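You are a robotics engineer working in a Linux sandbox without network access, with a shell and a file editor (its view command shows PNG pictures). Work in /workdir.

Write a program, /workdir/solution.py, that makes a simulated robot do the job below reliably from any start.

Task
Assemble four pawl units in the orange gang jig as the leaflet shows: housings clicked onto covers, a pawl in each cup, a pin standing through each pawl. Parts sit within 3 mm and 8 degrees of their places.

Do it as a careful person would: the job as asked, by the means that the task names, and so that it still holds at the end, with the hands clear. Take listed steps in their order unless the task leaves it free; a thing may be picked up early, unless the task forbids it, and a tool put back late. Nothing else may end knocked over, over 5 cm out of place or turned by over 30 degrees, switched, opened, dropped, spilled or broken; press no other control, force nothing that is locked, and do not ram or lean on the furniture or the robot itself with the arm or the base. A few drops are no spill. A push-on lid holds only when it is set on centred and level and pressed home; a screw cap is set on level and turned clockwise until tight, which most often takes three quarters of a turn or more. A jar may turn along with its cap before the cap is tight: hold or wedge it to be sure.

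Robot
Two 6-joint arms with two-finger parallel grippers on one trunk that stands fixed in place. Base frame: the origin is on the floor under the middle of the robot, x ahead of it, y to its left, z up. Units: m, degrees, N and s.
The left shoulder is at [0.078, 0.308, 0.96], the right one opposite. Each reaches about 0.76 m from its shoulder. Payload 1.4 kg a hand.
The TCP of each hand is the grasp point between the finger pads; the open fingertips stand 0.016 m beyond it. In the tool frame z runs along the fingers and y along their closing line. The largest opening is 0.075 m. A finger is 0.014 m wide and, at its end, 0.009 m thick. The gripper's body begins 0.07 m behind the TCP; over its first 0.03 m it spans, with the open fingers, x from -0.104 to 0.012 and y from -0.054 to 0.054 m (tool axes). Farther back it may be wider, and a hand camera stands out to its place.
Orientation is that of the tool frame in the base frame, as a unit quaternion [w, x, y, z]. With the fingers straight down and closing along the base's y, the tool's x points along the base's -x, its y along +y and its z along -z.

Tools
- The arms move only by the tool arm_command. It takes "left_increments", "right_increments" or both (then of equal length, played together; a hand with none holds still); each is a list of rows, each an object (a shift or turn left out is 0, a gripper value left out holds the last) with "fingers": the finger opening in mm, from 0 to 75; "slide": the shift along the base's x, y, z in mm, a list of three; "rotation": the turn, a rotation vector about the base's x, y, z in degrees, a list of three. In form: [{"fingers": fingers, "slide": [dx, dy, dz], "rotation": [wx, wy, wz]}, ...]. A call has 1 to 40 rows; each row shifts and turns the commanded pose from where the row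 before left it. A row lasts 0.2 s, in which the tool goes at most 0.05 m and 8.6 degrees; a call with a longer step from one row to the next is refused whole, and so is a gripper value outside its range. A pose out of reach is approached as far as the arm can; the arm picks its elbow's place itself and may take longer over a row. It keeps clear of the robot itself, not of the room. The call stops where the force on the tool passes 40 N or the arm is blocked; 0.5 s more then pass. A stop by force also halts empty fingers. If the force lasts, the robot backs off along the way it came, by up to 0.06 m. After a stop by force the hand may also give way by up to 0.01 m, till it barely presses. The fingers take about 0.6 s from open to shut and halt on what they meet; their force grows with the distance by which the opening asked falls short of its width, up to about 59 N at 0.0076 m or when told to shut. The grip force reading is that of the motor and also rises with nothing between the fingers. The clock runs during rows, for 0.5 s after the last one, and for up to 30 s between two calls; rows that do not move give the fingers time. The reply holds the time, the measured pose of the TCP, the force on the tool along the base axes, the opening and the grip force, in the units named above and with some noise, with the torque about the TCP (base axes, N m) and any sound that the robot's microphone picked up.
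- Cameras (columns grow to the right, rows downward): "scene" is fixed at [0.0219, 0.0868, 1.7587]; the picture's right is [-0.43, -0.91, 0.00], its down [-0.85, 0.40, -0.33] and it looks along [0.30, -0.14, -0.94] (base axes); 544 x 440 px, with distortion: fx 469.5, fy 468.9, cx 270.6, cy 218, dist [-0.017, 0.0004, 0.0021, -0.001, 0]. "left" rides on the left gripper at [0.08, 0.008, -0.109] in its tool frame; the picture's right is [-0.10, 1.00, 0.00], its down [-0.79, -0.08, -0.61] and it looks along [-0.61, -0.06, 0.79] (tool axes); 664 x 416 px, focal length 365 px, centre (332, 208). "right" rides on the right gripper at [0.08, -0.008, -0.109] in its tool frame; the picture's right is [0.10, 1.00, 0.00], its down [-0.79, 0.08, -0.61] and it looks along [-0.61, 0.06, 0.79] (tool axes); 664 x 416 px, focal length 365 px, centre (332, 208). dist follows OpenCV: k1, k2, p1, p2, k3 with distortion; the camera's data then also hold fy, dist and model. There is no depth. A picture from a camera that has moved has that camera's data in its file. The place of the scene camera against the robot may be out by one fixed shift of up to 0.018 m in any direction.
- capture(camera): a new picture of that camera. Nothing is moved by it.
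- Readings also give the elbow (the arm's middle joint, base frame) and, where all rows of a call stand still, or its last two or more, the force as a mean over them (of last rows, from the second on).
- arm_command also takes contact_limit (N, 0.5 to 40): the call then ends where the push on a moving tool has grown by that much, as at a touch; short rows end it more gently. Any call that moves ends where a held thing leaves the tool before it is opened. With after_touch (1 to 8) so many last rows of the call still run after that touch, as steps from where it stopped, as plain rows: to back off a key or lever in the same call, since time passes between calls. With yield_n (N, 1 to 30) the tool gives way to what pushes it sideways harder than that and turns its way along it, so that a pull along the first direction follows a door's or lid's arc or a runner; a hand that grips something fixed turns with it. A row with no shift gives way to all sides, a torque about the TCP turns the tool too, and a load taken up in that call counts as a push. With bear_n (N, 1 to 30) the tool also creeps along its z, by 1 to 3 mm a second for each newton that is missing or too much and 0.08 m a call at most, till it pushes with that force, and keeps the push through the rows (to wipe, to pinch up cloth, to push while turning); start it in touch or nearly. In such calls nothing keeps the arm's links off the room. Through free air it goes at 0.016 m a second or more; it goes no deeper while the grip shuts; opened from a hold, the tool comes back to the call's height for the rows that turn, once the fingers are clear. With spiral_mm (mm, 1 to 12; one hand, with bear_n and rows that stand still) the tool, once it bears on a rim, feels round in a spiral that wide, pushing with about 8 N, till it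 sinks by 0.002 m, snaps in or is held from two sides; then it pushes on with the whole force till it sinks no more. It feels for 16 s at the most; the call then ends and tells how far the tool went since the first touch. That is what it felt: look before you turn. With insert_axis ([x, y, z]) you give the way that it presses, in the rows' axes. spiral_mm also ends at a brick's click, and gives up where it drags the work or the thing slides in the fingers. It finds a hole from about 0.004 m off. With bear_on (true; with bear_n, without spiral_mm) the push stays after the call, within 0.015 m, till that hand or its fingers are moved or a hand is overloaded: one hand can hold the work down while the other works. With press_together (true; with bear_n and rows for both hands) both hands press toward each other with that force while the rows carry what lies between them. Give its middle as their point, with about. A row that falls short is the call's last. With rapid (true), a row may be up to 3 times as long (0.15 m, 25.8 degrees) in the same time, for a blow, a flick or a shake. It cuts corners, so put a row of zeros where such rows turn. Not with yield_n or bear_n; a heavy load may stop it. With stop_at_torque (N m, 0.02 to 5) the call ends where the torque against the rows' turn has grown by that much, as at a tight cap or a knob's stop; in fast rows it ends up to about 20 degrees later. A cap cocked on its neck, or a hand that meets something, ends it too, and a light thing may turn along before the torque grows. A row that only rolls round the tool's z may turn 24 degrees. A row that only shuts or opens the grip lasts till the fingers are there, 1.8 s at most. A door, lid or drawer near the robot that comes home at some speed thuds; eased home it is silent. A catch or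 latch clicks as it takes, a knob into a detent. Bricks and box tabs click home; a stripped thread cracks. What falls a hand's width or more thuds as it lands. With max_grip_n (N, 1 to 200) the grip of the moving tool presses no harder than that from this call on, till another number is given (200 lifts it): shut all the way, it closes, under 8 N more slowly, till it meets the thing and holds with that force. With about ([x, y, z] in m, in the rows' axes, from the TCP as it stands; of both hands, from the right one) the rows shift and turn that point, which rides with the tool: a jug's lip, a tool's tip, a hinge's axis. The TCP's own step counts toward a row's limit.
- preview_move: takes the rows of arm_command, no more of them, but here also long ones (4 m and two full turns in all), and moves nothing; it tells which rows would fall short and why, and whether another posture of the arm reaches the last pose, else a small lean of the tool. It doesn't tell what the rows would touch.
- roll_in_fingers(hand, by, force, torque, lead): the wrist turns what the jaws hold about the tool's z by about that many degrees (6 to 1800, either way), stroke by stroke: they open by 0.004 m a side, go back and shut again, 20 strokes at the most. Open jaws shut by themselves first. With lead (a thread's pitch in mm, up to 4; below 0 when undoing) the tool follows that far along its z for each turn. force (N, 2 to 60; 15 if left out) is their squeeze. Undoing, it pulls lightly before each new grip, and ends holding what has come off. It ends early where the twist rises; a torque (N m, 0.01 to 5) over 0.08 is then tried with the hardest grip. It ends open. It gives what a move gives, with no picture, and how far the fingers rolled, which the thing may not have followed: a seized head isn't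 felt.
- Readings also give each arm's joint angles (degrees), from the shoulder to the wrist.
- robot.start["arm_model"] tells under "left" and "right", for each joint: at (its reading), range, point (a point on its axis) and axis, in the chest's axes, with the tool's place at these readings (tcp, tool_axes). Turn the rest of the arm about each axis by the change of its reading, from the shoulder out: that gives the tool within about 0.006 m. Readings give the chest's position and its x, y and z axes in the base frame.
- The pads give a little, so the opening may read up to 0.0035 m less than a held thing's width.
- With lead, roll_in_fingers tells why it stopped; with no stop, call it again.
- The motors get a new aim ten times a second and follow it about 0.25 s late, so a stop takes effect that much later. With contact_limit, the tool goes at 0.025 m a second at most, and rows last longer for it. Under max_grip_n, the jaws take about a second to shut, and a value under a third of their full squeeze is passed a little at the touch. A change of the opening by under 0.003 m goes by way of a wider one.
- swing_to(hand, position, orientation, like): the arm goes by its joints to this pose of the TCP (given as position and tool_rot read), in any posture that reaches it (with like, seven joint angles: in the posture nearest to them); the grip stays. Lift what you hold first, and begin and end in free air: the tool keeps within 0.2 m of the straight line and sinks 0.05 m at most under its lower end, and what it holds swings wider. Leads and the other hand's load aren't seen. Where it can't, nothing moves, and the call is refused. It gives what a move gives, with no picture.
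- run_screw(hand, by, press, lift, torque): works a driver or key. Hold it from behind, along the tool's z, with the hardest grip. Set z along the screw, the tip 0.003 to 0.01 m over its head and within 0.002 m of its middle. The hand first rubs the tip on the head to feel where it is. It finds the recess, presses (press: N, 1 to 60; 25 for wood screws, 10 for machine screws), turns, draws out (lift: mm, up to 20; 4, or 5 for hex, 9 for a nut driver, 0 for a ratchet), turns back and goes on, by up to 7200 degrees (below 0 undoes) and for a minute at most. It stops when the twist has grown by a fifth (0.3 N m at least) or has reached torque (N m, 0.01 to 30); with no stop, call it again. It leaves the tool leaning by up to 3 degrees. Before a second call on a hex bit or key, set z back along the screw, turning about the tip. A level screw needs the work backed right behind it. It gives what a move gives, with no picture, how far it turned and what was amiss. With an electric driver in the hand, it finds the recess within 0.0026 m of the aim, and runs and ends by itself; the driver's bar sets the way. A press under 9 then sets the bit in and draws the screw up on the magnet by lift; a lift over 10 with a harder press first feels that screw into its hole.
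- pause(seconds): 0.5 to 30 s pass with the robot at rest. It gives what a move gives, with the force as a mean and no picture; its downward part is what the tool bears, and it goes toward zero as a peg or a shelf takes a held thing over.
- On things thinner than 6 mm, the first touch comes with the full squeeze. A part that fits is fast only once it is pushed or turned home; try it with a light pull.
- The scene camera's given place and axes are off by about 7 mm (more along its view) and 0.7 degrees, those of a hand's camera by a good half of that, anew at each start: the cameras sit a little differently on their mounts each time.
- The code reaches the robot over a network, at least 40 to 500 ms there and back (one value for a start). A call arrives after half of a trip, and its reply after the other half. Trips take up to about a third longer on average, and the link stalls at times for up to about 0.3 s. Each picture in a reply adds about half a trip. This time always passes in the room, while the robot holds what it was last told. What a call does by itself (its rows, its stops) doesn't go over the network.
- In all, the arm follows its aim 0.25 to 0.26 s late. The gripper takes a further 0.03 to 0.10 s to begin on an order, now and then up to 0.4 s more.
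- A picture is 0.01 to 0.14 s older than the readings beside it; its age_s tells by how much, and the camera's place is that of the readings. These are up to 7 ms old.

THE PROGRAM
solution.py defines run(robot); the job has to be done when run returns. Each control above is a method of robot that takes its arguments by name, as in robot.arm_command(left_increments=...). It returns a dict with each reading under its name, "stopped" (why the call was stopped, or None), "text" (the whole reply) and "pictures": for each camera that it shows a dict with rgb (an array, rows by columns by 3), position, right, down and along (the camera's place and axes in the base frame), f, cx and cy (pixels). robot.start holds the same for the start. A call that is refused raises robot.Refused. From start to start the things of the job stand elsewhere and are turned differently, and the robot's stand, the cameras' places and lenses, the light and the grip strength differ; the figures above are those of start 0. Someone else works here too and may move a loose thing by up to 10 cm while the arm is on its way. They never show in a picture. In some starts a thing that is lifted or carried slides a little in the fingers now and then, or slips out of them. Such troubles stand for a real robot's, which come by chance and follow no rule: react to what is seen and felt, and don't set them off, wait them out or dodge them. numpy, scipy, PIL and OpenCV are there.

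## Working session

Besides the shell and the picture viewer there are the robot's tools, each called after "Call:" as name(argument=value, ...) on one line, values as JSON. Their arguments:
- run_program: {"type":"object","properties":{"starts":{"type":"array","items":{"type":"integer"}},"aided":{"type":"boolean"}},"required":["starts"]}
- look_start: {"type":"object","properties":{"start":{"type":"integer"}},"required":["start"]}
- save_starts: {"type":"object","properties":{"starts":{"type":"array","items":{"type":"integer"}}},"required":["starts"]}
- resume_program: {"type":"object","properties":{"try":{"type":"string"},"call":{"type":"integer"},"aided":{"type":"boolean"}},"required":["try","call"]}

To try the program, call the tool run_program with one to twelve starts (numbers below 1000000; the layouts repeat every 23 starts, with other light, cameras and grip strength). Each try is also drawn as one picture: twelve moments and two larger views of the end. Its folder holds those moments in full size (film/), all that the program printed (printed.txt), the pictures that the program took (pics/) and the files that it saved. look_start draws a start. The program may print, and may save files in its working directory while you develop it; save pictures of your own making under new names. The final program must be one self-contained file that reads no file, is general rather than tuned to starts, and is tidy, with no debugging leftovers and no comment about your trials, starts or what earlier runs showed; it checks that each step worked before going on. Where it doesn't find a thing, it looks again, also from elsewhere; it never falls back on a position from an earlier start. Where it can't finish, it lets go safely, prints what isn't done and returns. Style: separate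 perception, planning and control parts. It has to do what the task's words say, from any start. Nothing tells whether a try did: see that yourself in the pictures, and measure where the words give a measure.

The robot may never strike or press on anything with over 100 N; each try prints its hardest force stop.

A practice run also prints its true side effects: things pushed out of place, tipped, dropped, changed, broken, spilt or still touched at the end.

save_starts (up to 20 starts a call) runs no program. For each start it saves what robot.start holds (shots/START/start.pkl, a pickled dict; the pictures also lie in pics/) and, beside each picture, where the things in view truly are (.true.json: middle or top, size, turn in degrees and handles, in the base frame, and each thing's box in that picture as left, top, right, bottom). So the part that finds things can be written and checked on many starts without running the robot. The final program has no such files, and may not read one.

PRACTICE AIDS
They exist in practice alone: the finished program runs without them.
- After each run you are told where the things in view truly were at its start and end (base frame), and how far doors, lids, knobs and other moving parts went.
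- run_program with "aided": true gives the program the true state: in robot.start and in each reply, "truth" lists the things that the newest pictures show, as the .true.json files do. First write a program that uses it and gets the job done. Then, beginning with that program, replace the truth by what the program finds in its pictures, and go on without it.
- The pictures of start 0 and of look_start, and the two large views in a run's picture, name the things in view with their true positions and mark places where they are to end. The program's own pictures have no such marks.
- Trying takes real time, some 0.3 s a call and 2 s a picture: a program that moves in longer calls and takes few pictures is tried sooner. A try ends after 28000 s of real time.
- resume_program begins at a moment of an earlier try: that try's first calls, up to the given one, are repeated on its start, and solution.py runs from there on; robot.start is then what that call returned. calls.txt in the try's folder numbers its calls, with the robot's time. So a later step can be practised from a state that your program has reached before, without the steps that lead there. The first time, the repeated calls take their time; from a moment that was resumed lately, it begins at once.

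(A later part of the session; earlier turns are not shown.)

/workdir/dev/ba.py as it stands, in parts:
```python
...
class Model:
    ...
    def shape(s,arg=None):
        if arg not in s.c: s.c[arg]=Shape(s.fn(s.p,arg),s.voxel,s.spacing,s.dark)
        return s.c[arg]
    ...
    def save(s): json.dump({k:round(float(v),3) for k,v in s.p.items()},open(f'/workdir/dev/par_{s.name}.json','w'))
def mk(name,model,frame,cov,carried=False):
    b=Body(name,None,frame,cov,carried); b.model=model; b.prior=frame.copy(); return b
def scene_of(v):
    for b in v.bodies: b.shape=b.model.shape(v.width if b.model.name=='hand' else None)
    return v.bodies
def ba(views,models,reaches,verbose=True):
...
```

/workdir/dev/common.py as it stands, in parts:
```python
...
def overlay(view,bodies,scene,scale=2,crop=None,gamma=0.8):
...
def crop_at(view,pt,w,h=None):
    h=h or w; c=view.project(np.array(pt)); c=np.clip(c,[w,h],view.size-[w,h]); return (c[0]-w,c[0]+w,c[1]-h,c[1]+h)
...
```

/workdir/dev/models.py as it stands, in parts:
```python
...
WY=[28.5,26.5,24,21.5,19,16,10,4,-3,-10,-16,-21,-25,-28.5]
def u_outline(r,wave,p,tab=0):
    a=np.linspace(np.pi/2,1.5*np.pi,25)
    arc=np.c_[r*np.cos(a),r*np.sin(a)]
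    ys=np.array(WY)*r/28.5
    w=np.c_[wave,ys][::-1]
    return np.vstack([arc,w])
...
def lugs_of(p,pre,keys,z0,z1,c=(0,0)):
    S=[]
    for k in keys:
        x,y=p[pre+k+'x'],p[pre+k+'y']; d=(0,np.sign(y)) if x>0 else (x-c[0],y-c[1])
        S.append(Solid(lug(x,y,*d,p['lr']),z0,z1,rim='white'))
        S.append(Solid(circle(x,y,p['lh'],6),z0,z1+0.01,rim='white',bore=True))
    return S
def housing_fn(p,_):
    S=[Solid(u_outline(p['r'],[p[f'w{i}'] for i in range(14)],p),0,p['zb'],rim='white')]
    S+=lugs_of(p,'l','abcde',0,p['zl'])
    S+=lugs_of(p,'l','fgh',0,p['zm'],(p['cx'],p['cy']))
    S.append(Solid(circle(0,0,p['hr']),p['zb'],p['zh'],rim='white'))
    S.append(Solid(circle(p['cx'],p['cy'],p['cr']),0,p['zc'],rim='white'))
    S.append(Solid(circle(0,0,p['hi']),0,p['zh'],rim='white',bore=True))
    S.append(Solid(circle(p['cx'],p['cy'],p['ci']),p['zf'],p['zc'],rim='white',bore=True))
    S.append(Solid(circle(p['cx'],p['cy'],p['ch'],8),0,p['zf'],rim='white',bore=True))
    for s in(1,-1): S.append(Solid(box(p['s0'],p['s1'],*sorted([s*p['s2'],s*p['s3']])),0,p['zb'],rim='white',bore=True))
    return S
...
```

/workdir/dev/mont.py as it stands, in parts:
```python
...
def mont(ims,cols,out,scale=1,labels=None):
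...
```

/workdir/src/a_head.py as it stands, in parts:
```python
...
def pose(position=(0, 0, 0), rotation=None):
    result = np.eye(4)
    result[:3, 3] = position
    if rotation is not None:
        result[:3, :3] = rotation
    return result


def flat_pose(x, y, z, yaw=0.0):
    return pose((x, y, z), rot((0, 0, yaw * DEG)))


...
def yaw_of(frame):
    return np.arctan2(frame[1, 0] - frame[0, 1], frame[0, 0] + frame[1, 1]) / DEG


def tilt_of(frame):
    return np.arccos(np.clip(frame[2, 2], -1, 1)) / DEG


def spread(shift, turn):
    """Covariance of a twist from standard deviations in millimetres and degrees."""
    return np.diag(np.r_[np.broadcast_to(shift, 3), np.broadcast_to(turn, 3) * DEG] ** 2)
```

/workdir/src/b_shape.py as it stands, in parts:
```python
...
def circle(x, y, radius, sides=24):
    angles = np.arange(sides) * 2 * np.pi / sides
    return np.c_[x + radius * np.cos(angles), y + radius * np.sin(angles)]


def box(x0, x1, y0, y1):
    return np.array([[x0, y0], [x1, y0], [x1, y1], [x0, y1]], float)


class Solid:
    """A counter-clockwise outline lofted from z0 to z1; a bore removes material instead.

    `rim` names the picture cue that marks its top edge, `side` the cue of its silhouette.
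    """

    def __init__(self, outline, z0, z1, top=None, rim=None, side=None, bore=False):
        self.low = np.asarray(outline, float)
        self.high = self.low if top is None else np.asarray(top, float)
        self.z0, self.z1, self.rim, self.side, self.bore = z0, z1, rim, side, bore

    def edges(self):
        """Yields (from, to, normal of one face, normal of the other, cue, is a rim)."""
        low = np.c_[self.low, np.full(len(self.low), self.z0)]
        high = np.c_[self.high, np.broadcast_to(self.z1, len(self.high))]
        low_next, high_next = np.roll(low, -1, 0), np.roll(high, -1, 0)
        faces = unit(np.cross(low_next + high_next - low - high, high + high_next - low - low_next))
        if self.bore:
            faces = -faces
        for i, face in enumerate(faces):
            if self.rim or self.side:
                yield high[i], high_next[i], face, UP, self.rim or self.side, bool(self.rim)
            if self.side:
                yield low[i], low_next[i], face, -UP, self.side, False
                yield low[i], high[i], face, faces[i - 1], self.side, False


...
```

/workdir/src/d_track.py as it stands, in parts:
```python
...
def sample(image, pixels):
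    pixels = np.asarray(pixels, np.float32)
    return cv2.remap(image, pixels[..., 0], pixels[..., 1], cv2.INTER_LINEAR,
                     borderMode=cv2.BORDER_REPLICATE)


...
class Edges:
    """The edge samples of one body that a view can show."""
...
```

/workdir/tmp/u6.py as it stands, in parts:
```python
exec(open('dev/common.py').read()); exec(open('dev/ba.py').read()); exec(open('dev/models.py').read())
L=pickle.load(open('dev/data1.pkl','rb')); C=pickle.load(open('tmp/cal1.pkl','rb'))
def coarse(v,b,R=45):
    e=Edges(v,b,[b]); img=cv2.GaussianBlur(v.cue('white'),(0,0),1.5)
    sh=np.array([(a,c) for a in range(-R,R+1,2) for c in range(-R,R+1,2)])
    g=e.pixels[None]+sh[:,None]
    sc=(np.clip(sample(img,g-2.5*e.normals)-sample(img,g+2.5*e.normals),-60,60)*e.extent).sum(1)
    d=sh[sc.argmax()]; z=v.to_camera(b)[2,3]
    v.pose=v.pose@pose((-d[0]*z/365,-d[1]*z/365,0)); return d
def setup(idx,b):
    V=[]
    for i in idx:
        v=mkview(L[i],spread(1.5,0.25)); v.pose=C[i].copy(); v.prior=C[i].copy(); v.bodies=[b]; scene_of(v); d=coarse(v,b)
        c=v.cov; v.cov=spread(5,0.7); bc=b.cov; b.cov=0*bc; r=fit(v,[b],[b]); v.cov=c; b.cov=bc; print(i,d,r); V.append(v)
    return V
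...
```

View /workdir/tmp/a.png

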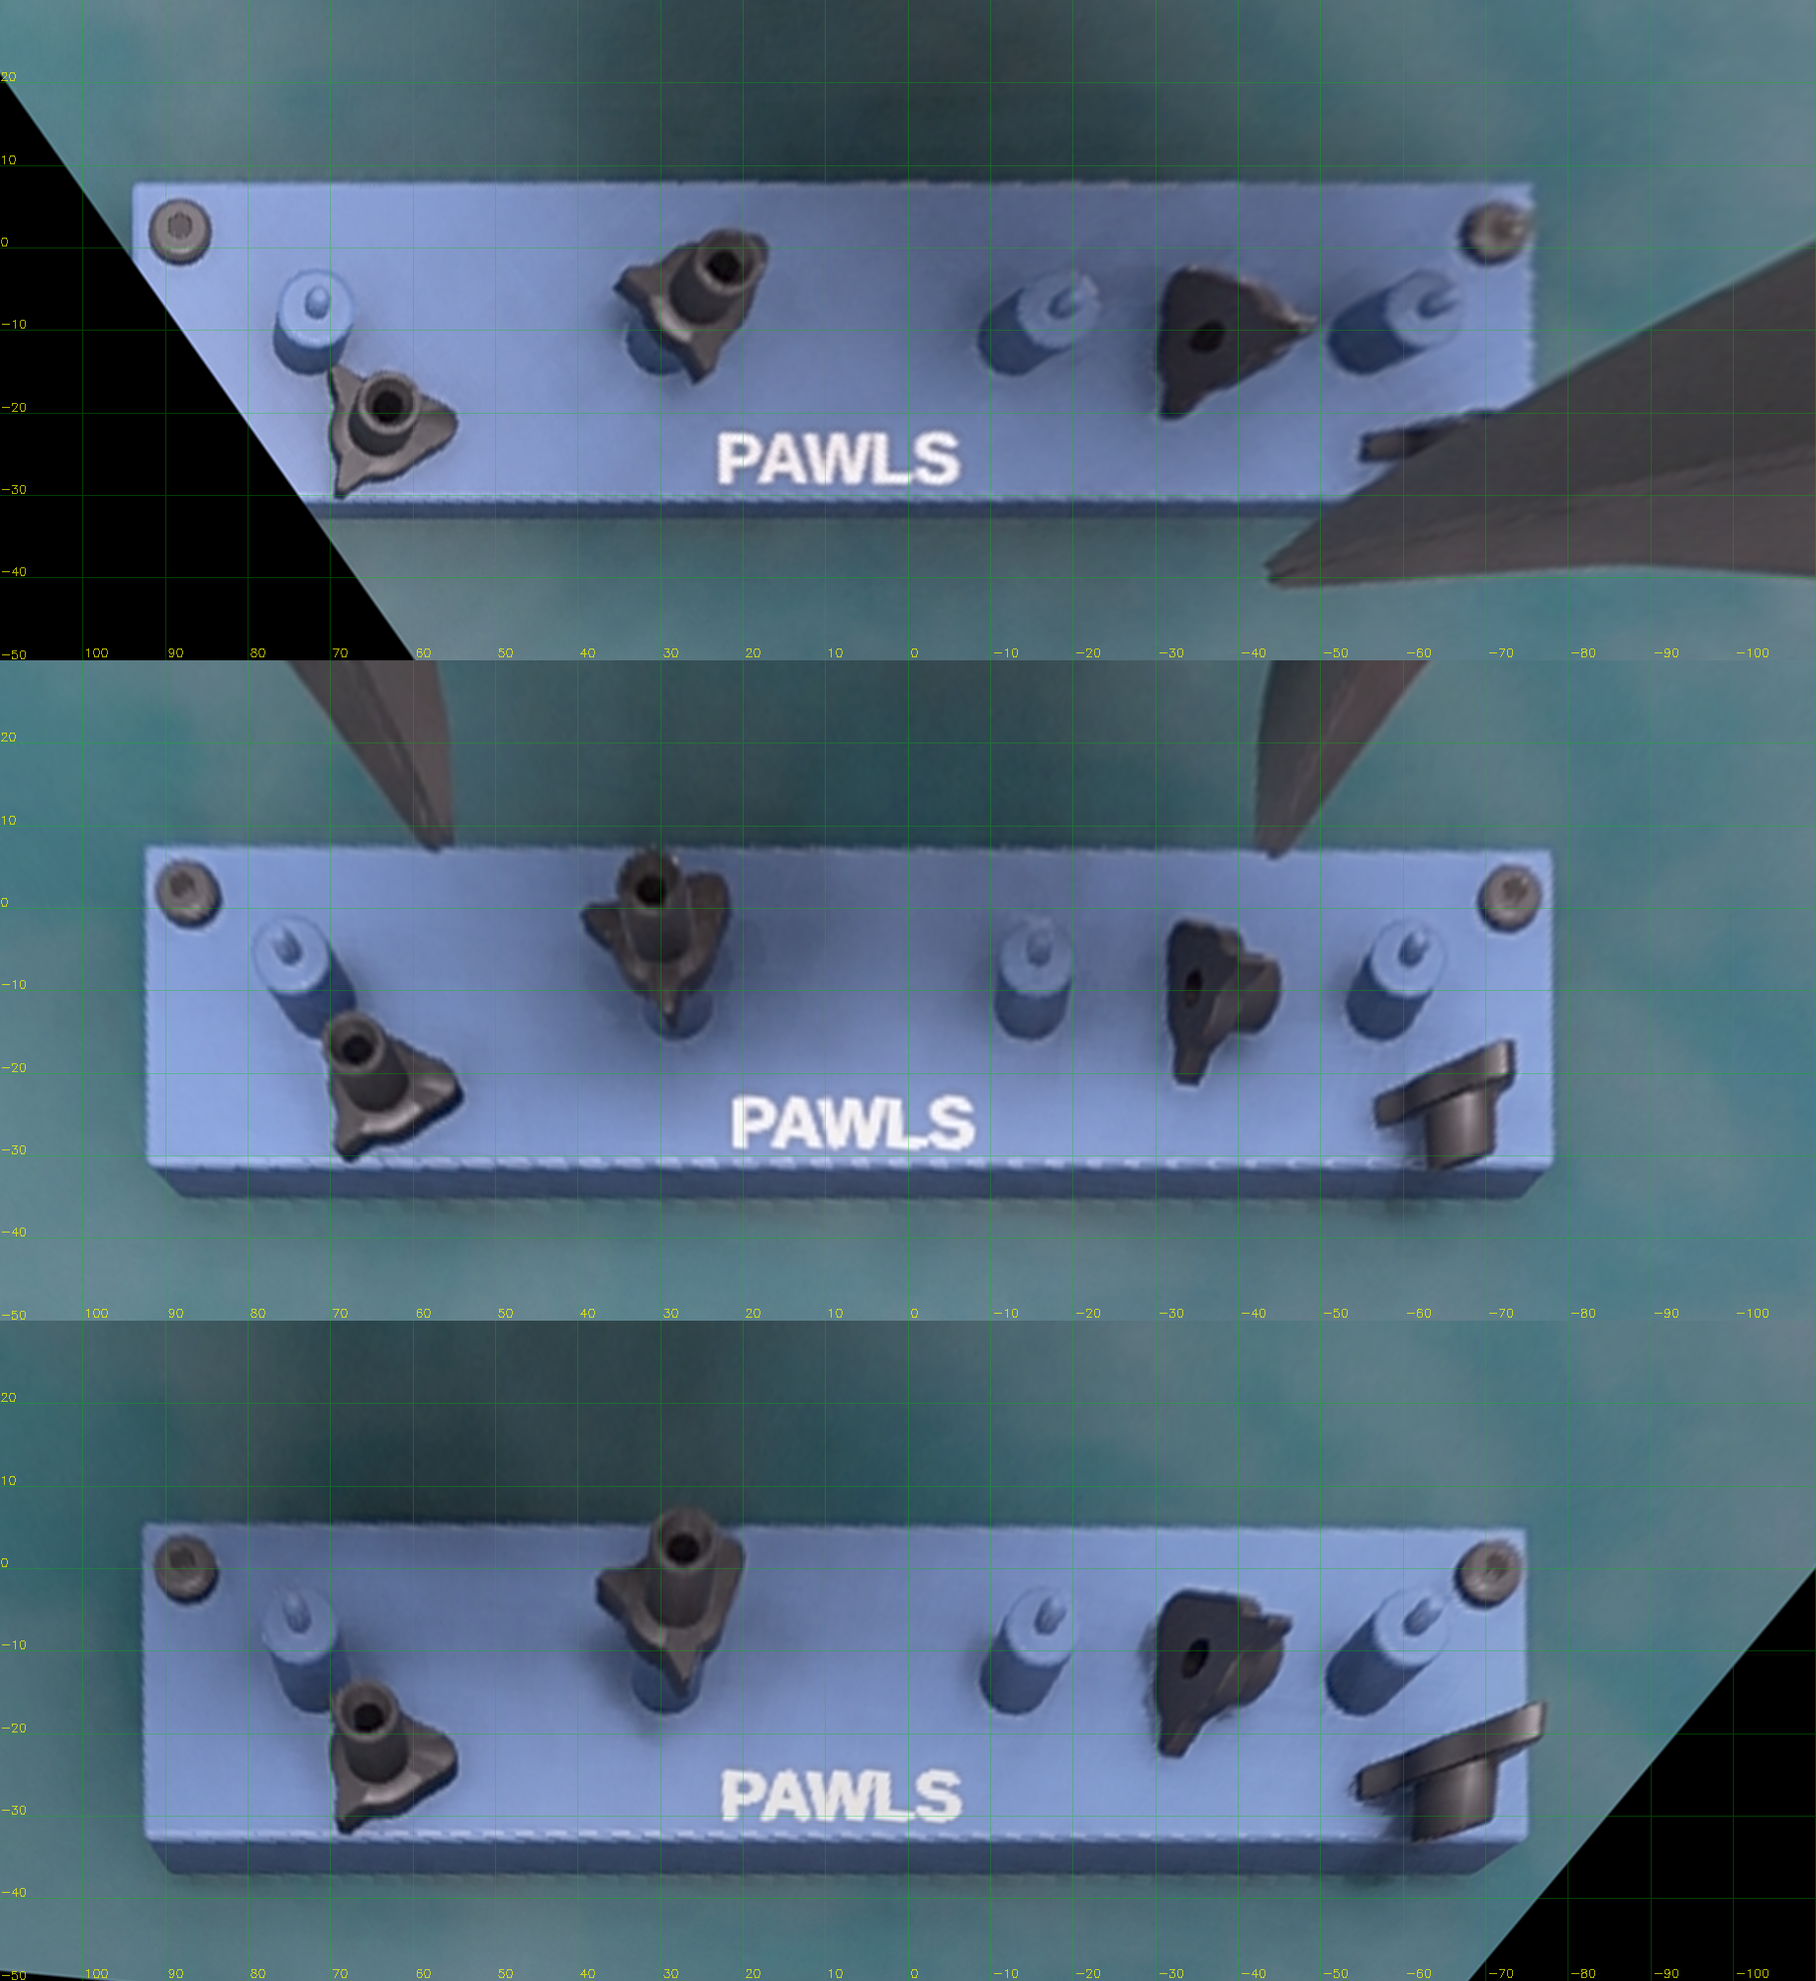

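View /workdir/tmp/b.png

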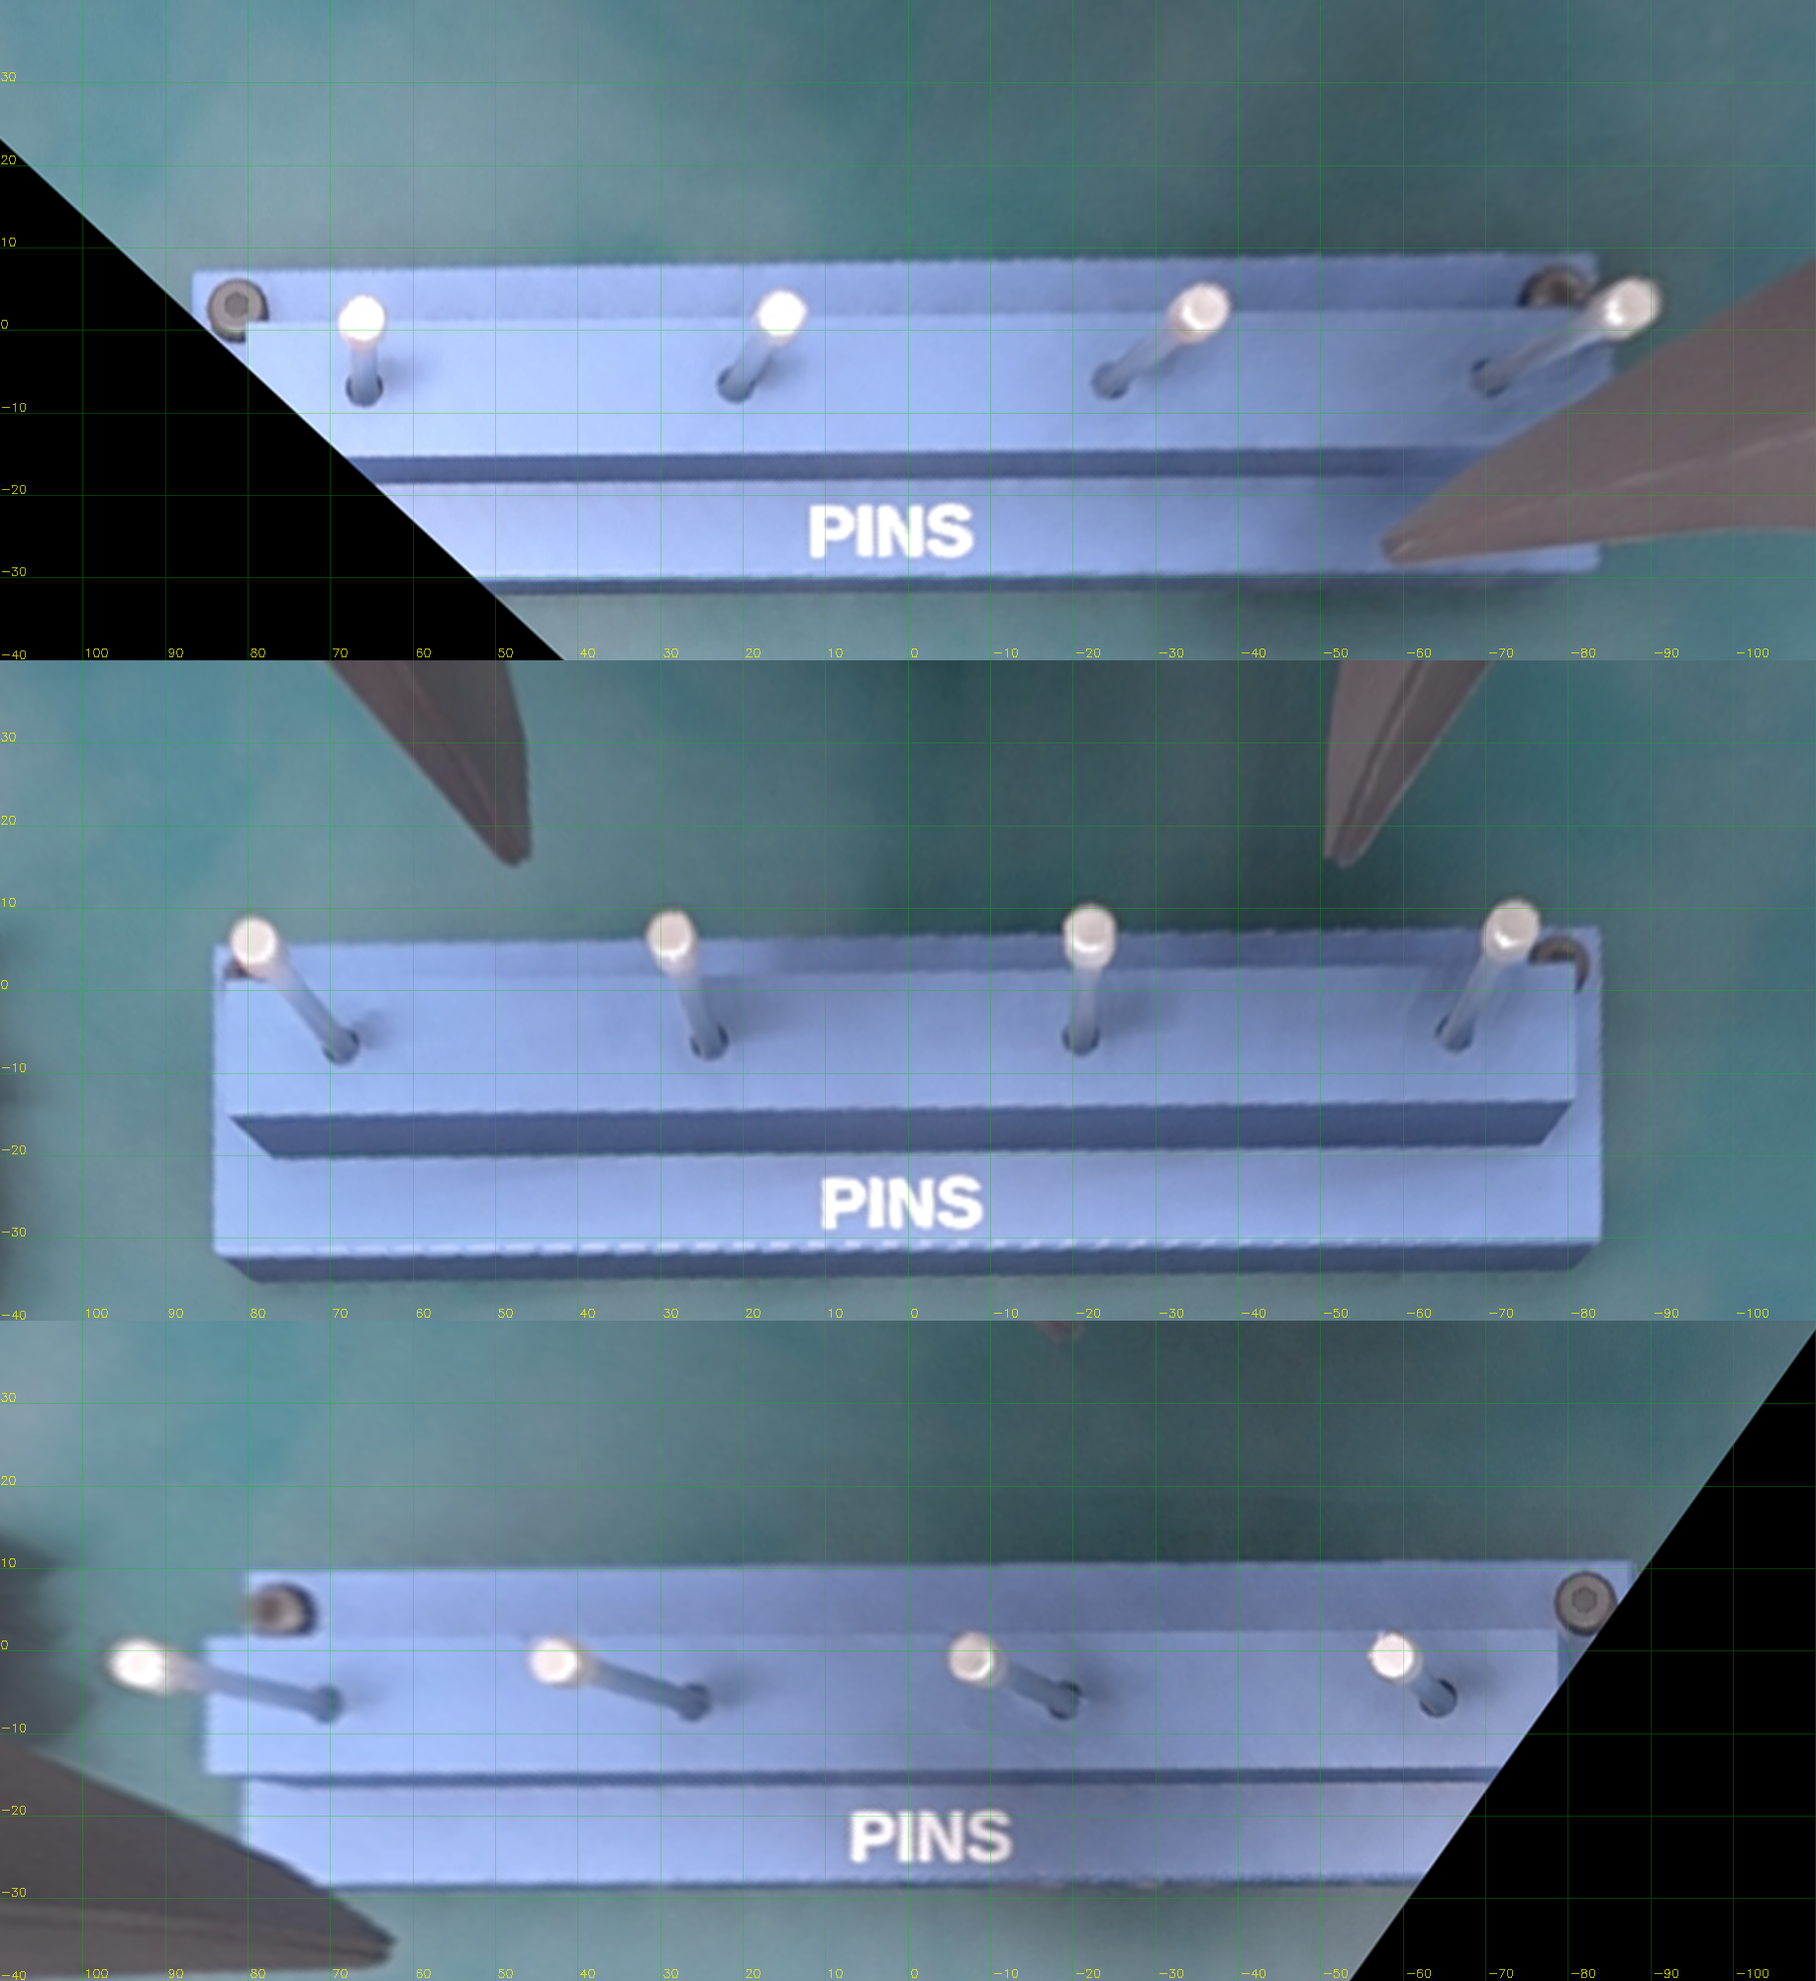

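```bash
cd /workdir && python - <<'E'
s=open('src/b_shape.py').read()
s=s.replace('''    `rim` names the picture cue that marks its top edge, `side` the cue of its silhouette.
    """

    def __init__(self, outline, z0, z1, top=None, rim=None, side=None, bore=False):
''','''    `rim` names the picture cue that marks its top edge, `side` the cue of its silhouette;
    `marked` limits both to so many of the outline's first sides.
    """

    def __init__(self, outline, z0, z1, top=None, rim=None, side=None, bore=False, marked=None):
''').replace('''self.z0, self.z1, self.rim, self.side, self.bore = z0, z1, rim, side, bore
''','''self.z0, self.z1, self.rim, self.side, self.bore = z0, z1, rim, side, bore
        self.marked = marked
''').replace("for i, face in enumerate(faces):","for i, face in enumerate(faces[:self.marked]):")
open('src/b_shape.py','w').write(s)
s=open('dev/models.py').read()
s=s[:s.index('def housing_fn')]+'''
def wall_of(r,ri,e0,e1):
    a=np.linspace(np.pi/2,1.5*np.pi,25); arc=np.c_[np.cos(a),np.sin(a)]
    return np.vstack([[[e0,r]],r*arc,[[e1,-r],[e1,-ri]],ri*arc[::-1],[[e0,ri]]])
def lip(p,r,z0):
    w=np.c_[[p[f'w{i}'] for i in range(14)],np.array(WY)*r/28.5][::-1]
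    z=np.interp(w[:,1],[-28.5,-14,0,14,28.5],[p[f'v{i}'] for i in range(5)])
    return Solid(np.vstack([w,w[::-1]-(2,0)]),z0,np.r_[z,z[::-1]],rim='white',marked=13)
def housing_fn(p,_):
    r=p['r']; U=u_outline(r,[p[f'w{i}']-1.5 for i in range(14)],p)
    a=np.linspace(np.pi/2,1.5*np.pi,25); arc=r*np.c_[np.cos(a),np.sin(a)]
    S=[Solid(U,0,p['zb']-1),lip(p,r,0)]
    S.append(Solid(np.vstack([[[25,r]],arc[:4],[[0,0]]]),0,p['zb'],rim='white',marked=4))
    S.append(Solid(np.vstack([arc[11:],[[25,-r],[25,r-2],[0,r-2]]]),0,p['zb'],rim='white',marked=14))
    S+=lugs_of(p,'l','abcde',0,p['zl'])
    S+=lugs_of(p,'l','fgh',0,p['zm'],(p['cx'],p['cy']))
    S.append(Solid(circle(0,0,p['hr']),p['zb']-1,p['zh'],rim='white'))
    S.append(Solid(circle(p['cx'],p['cy'],p['cr']),0,p['zc'],rim='white'))
    S.append(Solid(circle(0,0,p['hi']),0,p['zh'],rim='white',bore=True))
    S.append(Solid(circle(p['cx'],p['cy'],p['ci']),p['zf'],p['zc'],rim='white',bore=True))
    S.append(Solid(circle(p['cx'],p['cy'],p['ch'],8),0,p['zf'],rim='white',bore=True))
    return S
W0=[43.2,42.8,41.8,40.4,39.5,39.1,39.1,39.5,39.5,39,38,36.4,34.4,32.2]
LUG=dict(lax=38.8,lay=31.5,lbx=33.7,lby=31.5,lcx=29.6,lcy=-31.5,ldx=11.2,ldy=-31.5,lex=-23.2,ley=-21.5)
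HOUSING=Model('housing',housing_fn,dict(r=28.4,zb=8,zl=3,zm=11,lr=2.3,lh=0.8,hr=11.3,hi=9.6,zh=34.4,cx=-25.5,cy=17.2,cr=12,ci=10.4,zc=12,zf=7,ch=1.2,lfx=-22,lfy=30.6,lgx=-37.3,lgy=24.2,lhx=-36.8,lhy=9.5,v0=8,v1=8,v2=8,v3=7.5,v4=6.5,**LUG,**{f'w{i}':w for i,w in enumerate(W0)}),0.5,1.5,fixed=('zh',))
def cover_fn(p,_):
    W=[p[f'w{i}']-1 for i in range(14)]
    r=p['r']
    S=[Solid(u_outline(r-0.9,W,p),p['z0'],p['zf']),lip(p,r,p['z0']+2),Solid(wall_of(r,r-p['t'],p['e0'],p['e1']),p['z0'],p['zw'],rim='white',marked=26)]
    S+=lugs_of(p,'l','abcdef',p['zl']-3,p['zl'])
    S.append(Solid(circle(0,0,p['hi']),0,p['zf'],rim='white',bore=True))
    return S
COVER=Model('cover',cover_fn,dict(r=28.7,t=1.5,e0=42.8,e1=32,z0=10,zf=12,zw=18,zl=18,lr=2.4,lh=0.8,hi=9.2,lfx=-20.6,lfy=24.5,v0=16,v1=16.5,v2=17,v3=17.5,v4=18,**LUG,**{f'w{i}':w for i,w in enumerate(W0)}),0.5,1.5,fixed=('z0','t','e0','e1'))
def strip_fn(p,_):
    S=[Solid(box(p['x0'],p['x1'],-p['y'],p['y']),0,8,rim='blue')]
    for k in(-1.5,-0.5,0.5,1.5):
        S.append(Solid(circle(0,k*p['pitch'],p['pr'],16),8,p['ph'],side='any'))
        S.append(Solid(circle(0,k*p['pitch'],1.2,8),p['ph'],p['ph']+4))
    for s in(-1,1): S.append(Solid(circle(p['bx'],s*p['by'],p['br'],16),8,8+p['bh'],side='dark'))
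    return S
STRIP=Model('strip',strip_fn,dict(x0=-19.5,x1=18.8,y=85,pitch=43,pr=4.5,ph=16,bx=13,by=80,br=3.7,bh=1.5),0.5,2.0)
def rack_fn(p,_):
    S=[Solid(box(p['x0'],p['x1'],-p['y'],p['y']),0,8,rim='blue'),Solid(box(-p['a'],p['a'],-p['b'],p['b']),8,p['h'],rim='any')]
    for s in(-1,1): S.append(Solid(circle(p['bx'],s*p['by'],p['br'],16),8,8+p['bh'],side='dark'))
    for k in(-1.5,-0.5,0.5,1.5): S.append(Solid(circle(0,k*44,p['hr'],12),8,p['h'],rim='blue',bore=True))
    return S
RACK=Model('rack',rack_fn,dict(x0=-21,x1=17,y=84,a=8,b=77,h=17,bx=12,by=79,br=3.7,bh=1.5,hr=2.1),0.5,2.0)
def pin_fn(p,_):
    return [Solid(circle(0,0,p['tr'],12),0,p['tl'],top=circle(0,0,p['sr'],12),side='any'),Solid(circle(0,0,p['sr'],12),p['tl'],p['hz'],side='any'),Solid(circle(0,0,p['hr'],16),p['hz'],25,side='white')]
PIN=Model('pin',pin_fn,dict(tr=0.6,tl=2.5,sr=1.5,hz=23,hr=2.5),0.25,1.0,fixed=('tr','tl'))
PO=np.array([(9,0),(8.6,1.2),(7.3,2.3),(4,3.9),(1,5.0),(-1.6,5.5),(-4.5,7.7),(-5.3,7.2),(-4.7,3.6),(-5.5,1.8),(-5.8,0),(-5.5,-1.8),(-4.7,-3.6),(-5.3,-7.2),(-4.5,-7.7),(-1.6,-5.5),(1,-5),(4,-3.9),(7.3,-2.3),(8.6,-1.2)])
def pawl_fn(p,_):
    O=np.array([(p[f'x{i}'],p[f'y{i}']) for i in range(len(PO))])
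    return [Solid(O,0,p['t'],side='dark'),Solid(circle(0,0,p['hr'],20),p['t'],p['h'],side='dark'),Solid(circle(0,0,p['br'],12),p['h']-3,p['h'],rim='white',bore=True)]
PAWL=Model('pawl',pawl_fn,dict(t=3,hr=3.6,h=10,br=2,**{f'x{i}':q[0] for i,q in enumerate(PO)},**{f'y{i}':q[1] for i,q in enumerate(PO)}),0.25,0.8,dark=True,sig=0.5)
'''
open('dev/models.py','w').write(s)
import json
p=json.load(open('dev/par_housing.json'))
for k in('zb','zl','zm','zh','zc','zf'): p[k]+=1.6
json.dump(p,open('dev/par_housing.json','w'))
s=open('tmp/u6.py').read().replace("def coarse(v,b,R=45):","def coarse(v,b,R=45,cue='white'):").replace("v.cue('white')","v.cue(cue)").replace("def setup(idx,b):","def setup(idx,b,cue='white'):").replace("d=coarse(v,b)","d=coarse(v,b,cue=cue)").replace("print(i,d,r); ","")
open('tmp/u6.py','w').write(s)
E
python tmp/u6.py
cat > tmp/u8.py <<'E'
__name__='x'
exec(open('tmp/u6.py').read())
s=mk('s',STRIP,flat_pose(545-11.5,188+8,740),spread((5,5,3),(0.5,0.5,1)))
V=setup(range(30,37),s,'blue')
def tipped(c,yaw,tilt,spin): return pose(c,rot((0,0,yaw*DEG))@rot((0,tilt*DEG,0))@rot((0,0,spin*DEG)))
ba(V,[STRIP],[6,4,3,2,2]); STRIP.save()
S=s.pose
P=[mk('p',PAWL,S@flat_pose(-11,55.8,8,-87),spread((1,1,0.02),(0.1,0.1,4))),mk('p',PAWL,S@flat_pose(0,21.5,16,-50),spread((1,1,0.3),(0.1,0.1,4)))]
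for v in V: v.bodies=[s]+P
ba(V,[],[6,4,3])
# search tipped pawls
def score(b,views):
    t=0
    for v in views:
        e=Edges(v,b,[b]); img=v.cue('dark')
        t+=(np.clip(sample(img,(e.pixels-1.5*e.normals)[None])-sample(img,(e.pixels+1.5*e.normals)[None]),-25,25)[0]*e.extent).sum()/max(e.extent.sum(),1)
    return t
for c,ax in (((0,-40.5,13.5),-95),((-12,-73,13.5),-160)):
    best=[]
    for spin in range(0,360,30):
        b=mk('p',PAWL,S@tipped(c,ax,106,spin),spread(2,12)); b.shape=PAWL.shape()
        W=[V[k] for k in(1,3,5,6)]
        for it in range(2):
          for v in W:
            cv=v.cov; v.cov=0*cv; b.cov=spread(1.5/(1+it),8/(1+it)); fit(v,[b],[b],(6,4,3)); v.cov=cv
        best.append((score(b,W),spin,b))
    best.sort(key=lambda t:-t[0]); print([(round(t[0]),t[1]) for t in best]); b=best[0][2]; b.prior=b.pose.copy(); b.cov=spread(1,5); P.append(b)
for v in V: v.bodies=[s]+P
ba(V,[PAWL,STRIP],[4,3,2,2,2,2]); PAWL.save(); STRIP.save()
for b in P: F=inv(s.pose)@b.pose; print(F[:3,3],tilt_of(F),yaw_of(F),F[2,:3])
mont([overlay(v,scene_of(v),v.bodies,5,crop_at(v,b.position,32),0.6) for b in P for v in [V[k] for k in(0,1,3,4,5,6)]],6,'tmp/a.png')
r=mk('r',RACK,flat_pose(545-9,-250+1,740),spread((5,5,3),(0.5,0.5,1)))
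V=setup(range(60,64),r,'blue'); ba(V,[RACK],[6,4,3])
Q=[mk('q',PIN,r.pose@pose((0,k*44,8)),spread((0.5,0.5,0.05),(1,1,0.1))) for k in(-1.5,-.5,.5,1.5)]
for v in V: v.bodies=[r]+Q
ba(V,[RACK,PIN],[4,3,2,2,2]); RACK.save(); PIN.save()
for b in Q: F=inv(r.pose)@b.pose; print(F[:3,3],tilt_of(F))
mont([overlay(v,scene_of(v),v.bodies,2,(100,600,0,250),0.8) for v in V],2,'tmp/b.png')
E
time python tmp/u8.py
```

```text
6 {'housing': (4017, 0.14)}
4 {'housing': (4013, 0.13)}
3 {'housing': (3985, 0.12)}
2 {'housing': (3967, 0.12)}
2 {'housing': (3959, 0.12)}
2 {'housing': (3959, 0.12)}
housing r=29.08 zb=7.94 zl=2.95 zm=14.36 lr=2.30 lh=0.88 hr=11.24 hi=9.79 cx=-25.49 cy=17.00 cr=12.27 ci=10.83 zc=15.34 zf=8.41 ch=1.31 lfx=-21.87 lfy=30.42 lgx=-37.46 lgy=23.92 lhx=-36.81 lhy=9.07 v0=8.92 v1=8.21 v2=8.00 v3=8.26 v4=7.39 lax=40.08 lay=31.99 lbx=34.87 lby=31.99 lcx=30.62 lcy=-32.09 ldx=11.93 ldy=-32.08 lex=-23.43 ley=-21.95 w0=43.57? w1=44.77? w2=43.25 w3=41.91 w4=41.02 w5=40.40 w6=40.42 w7=40.77 w8=40.74 w9=40.08 w10=38.99 w11=37.69 w12=35.90 w13=33.50
[[ -0.     1.     0.01 400.49]
 [ -1.    -0.    -0.01 284.77]
 [ -0.01  -0.01   1.   736.75]
 [  0.     0.     0.     1.  ]]
6 {'cover': (3782, 0.26)}
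4 {'cover': (3709, 0.21)}
3 {'cover': (3651, 0.19)}
2 {'cover': (3489, 0.17)}
2 {'cover': (3475, 0.17)}
2 {'cover': (3468, 0.17)}
cover r=28.97 zf=13.73? zw=18.39? zl=18.27? lr=2.31 lh=0.85 hi=9.64 lfx=-20.04 lfy=25.03 v0=15.63? v1=16.70? v2=16.98? v3=16.63? v4=17.78? lax=39.73 lay=31.94 lbx=34.51 lby=31.92 lcx=30.39 lcy=-31.93 ldx=11.81 ldy=-31.92 lex=-23.37 ley=-21.81 w0=44.27? w1=43.99 w2=42.99 w3=41.52 w4=40.71 w5=40.15 w6=40.16 w7=40.49 w8=40.47 w9=39.81 w10=38.74 w11=37.38 w12=35.63 w13=33.02
[[  -0.61   -0.79   -0.    336.44]
 [   0.79   -0.61    0.01 -246.37]
 [  -0.01    0.01    1.    739.86]
 [   0.      0.      0.      1.  ]] [[  -0.95    0.32    0.01  419.16]
 [  -0.32   -0.95    0.01 -369.12]
 [   0.01    0.01    1.    739.23]
 [   0.      0.      0.      1.  ]]
6 {'strip': (1747, 0.19)}
4 {'strip': (1720, 0.14)}
3 {'strip': (1708, 0.14)}
2 {'strip': (1687, 0.14)}
2 {'strip': (1688, 0.13)}
strip x0=-19.61 x1=19.29 y=86.11? pitch=43.13? pr=4.42 ph=16.80 bx=12.89 by=80.44? br=3.85 bh=1.21
6 {'strip': (1672, 0.16), 'pawl': (836, 0.61)}
4 {'strip': (1651, 0.14), 'pawl': (829, 0.59)}
3 {'strip': (1644, 0.14), 'pawl': (815, 0.54)}
[(53, 300), (53, 270), (46, 330), (43, 60), (43, 90), (43, 150), (43, 180), (39, 210), (36, 240), (35, 30), (32, 120), (27, 0)]
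[(34, 150), (31, 330), (26, 90), (25, 120), (24, 300), (24, 240), (22, 0), (19, 210), (18, 60), (16, 270), (16, 180), (14, 30)]
4 {'strip': (1640, 0.15), 'pawl': (1628, 0.38)}
3 {'strip': (1634, 0.14), 'pawl': (1639, 0.26)}
2 {'strip': (1612, 0.13), 'pawl': (1639, 0.21)}
2 {'strip': (1612, 0.13), 'pawl': (1656, 0.18)}
2 {'strip': (1610, 0.13), 'pawl': (1652, 0.18)}
2 {'strip': (1612, 0.13), 'pawl': (1684, 0.17)}
pawl t=2.99 hr=3.74 h=9.36 br=2.07? x0=9.38 x1=8.77 x2=7.52? x3=4.13? x4=1.33? x5=-1.72? x6=-4.42 x7=-5.71 x8=-5.03 x9=-5.65 x10=-5.86 x11=-5.61 x12=-5.00 x13=-5.70 x14=-4.44 x15=-1.74 x16=1.52 x17=4.05? x18=7.42? x19=8.82 y0=0.08 y1=1.43 y2=2.44 y3=4.19 y4=5.79 y5=5.94 y6=7.76 y7=7.48 y8=3.40? y9=1.82? y10=0.05? y11=-1.71? y12=-3.32 y13=-7.20 y14=-7.38 y15=-5.68 y16=-5.59 y17=-4.11 y18=-2.30 y19=-1.34
strip x0=-19.61 x1=19.41 y=86.50? pitch=43.30 pr=4.44 ph=16.89 bx=12.97 by=80.77? br=3.87 bh=1.24
[-11.9   56.84   8.9 ] 0.09000692878587126 -87.05672338645456 [ 0. -0.  1.]
[-0.02 21.55 16.67] 0.10100695699101465 -49.85664491753407 [-0. -0.  1.]
[ -2.85 -40.11  15.15] 108.64828971069653 -132.69445613840801 [-0.59 -0.74 -0.32]
[-12.47 -71.25  15.15] 106.83609093587793 10.511143525644906 [ 0.96  0.01 -0.29]
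6 {'rack': (1427, 0.22)}
4 {'rack': (1431, 0.11)}
3 {'rack': (1425, 0.1)}
rack x0=-19.77 x1=19.70 y=87.53 a=7.99 b=79.67 h=17.46 bx=14.01 by=81.64 br=3.99 bh=1.11? hr=2.19
4 {'rack': (1387, 0.09), 'pin': (586, 0.32)}
3 {'rack': (1393, 0.09), 'pin': (601, 0.32)}
2 {'rack': (1383, 0.09), 'pin': (552, 0.25)}
2 {'rack': (1384, 0.09), 'pin': (550, 0.25)}
2 {'rack': (1383, 0.09), 'pin': (550, 0.24)}
rack x0=-19.86 x1=19.84 y=87.96 a=8.04 b=80.02 h=17.52 bx=14.07 by=82.01 br=4.02 bh=1.22? hr=2.29
pin sr=1.48 hz=22.98 hr=2.46
[ -0.07 -65.91   8.35] 0.4445406100728918
[  0.11 -21.82   8.36] 0.2955667963882485
[ 0.07 21.91  8.36] 0.23745283612459575
[ 0.12 65.95  8.4 ] 0.08462450782377745
real	0m20.371s
user	0m20.401s
sys	0m0.903s
```

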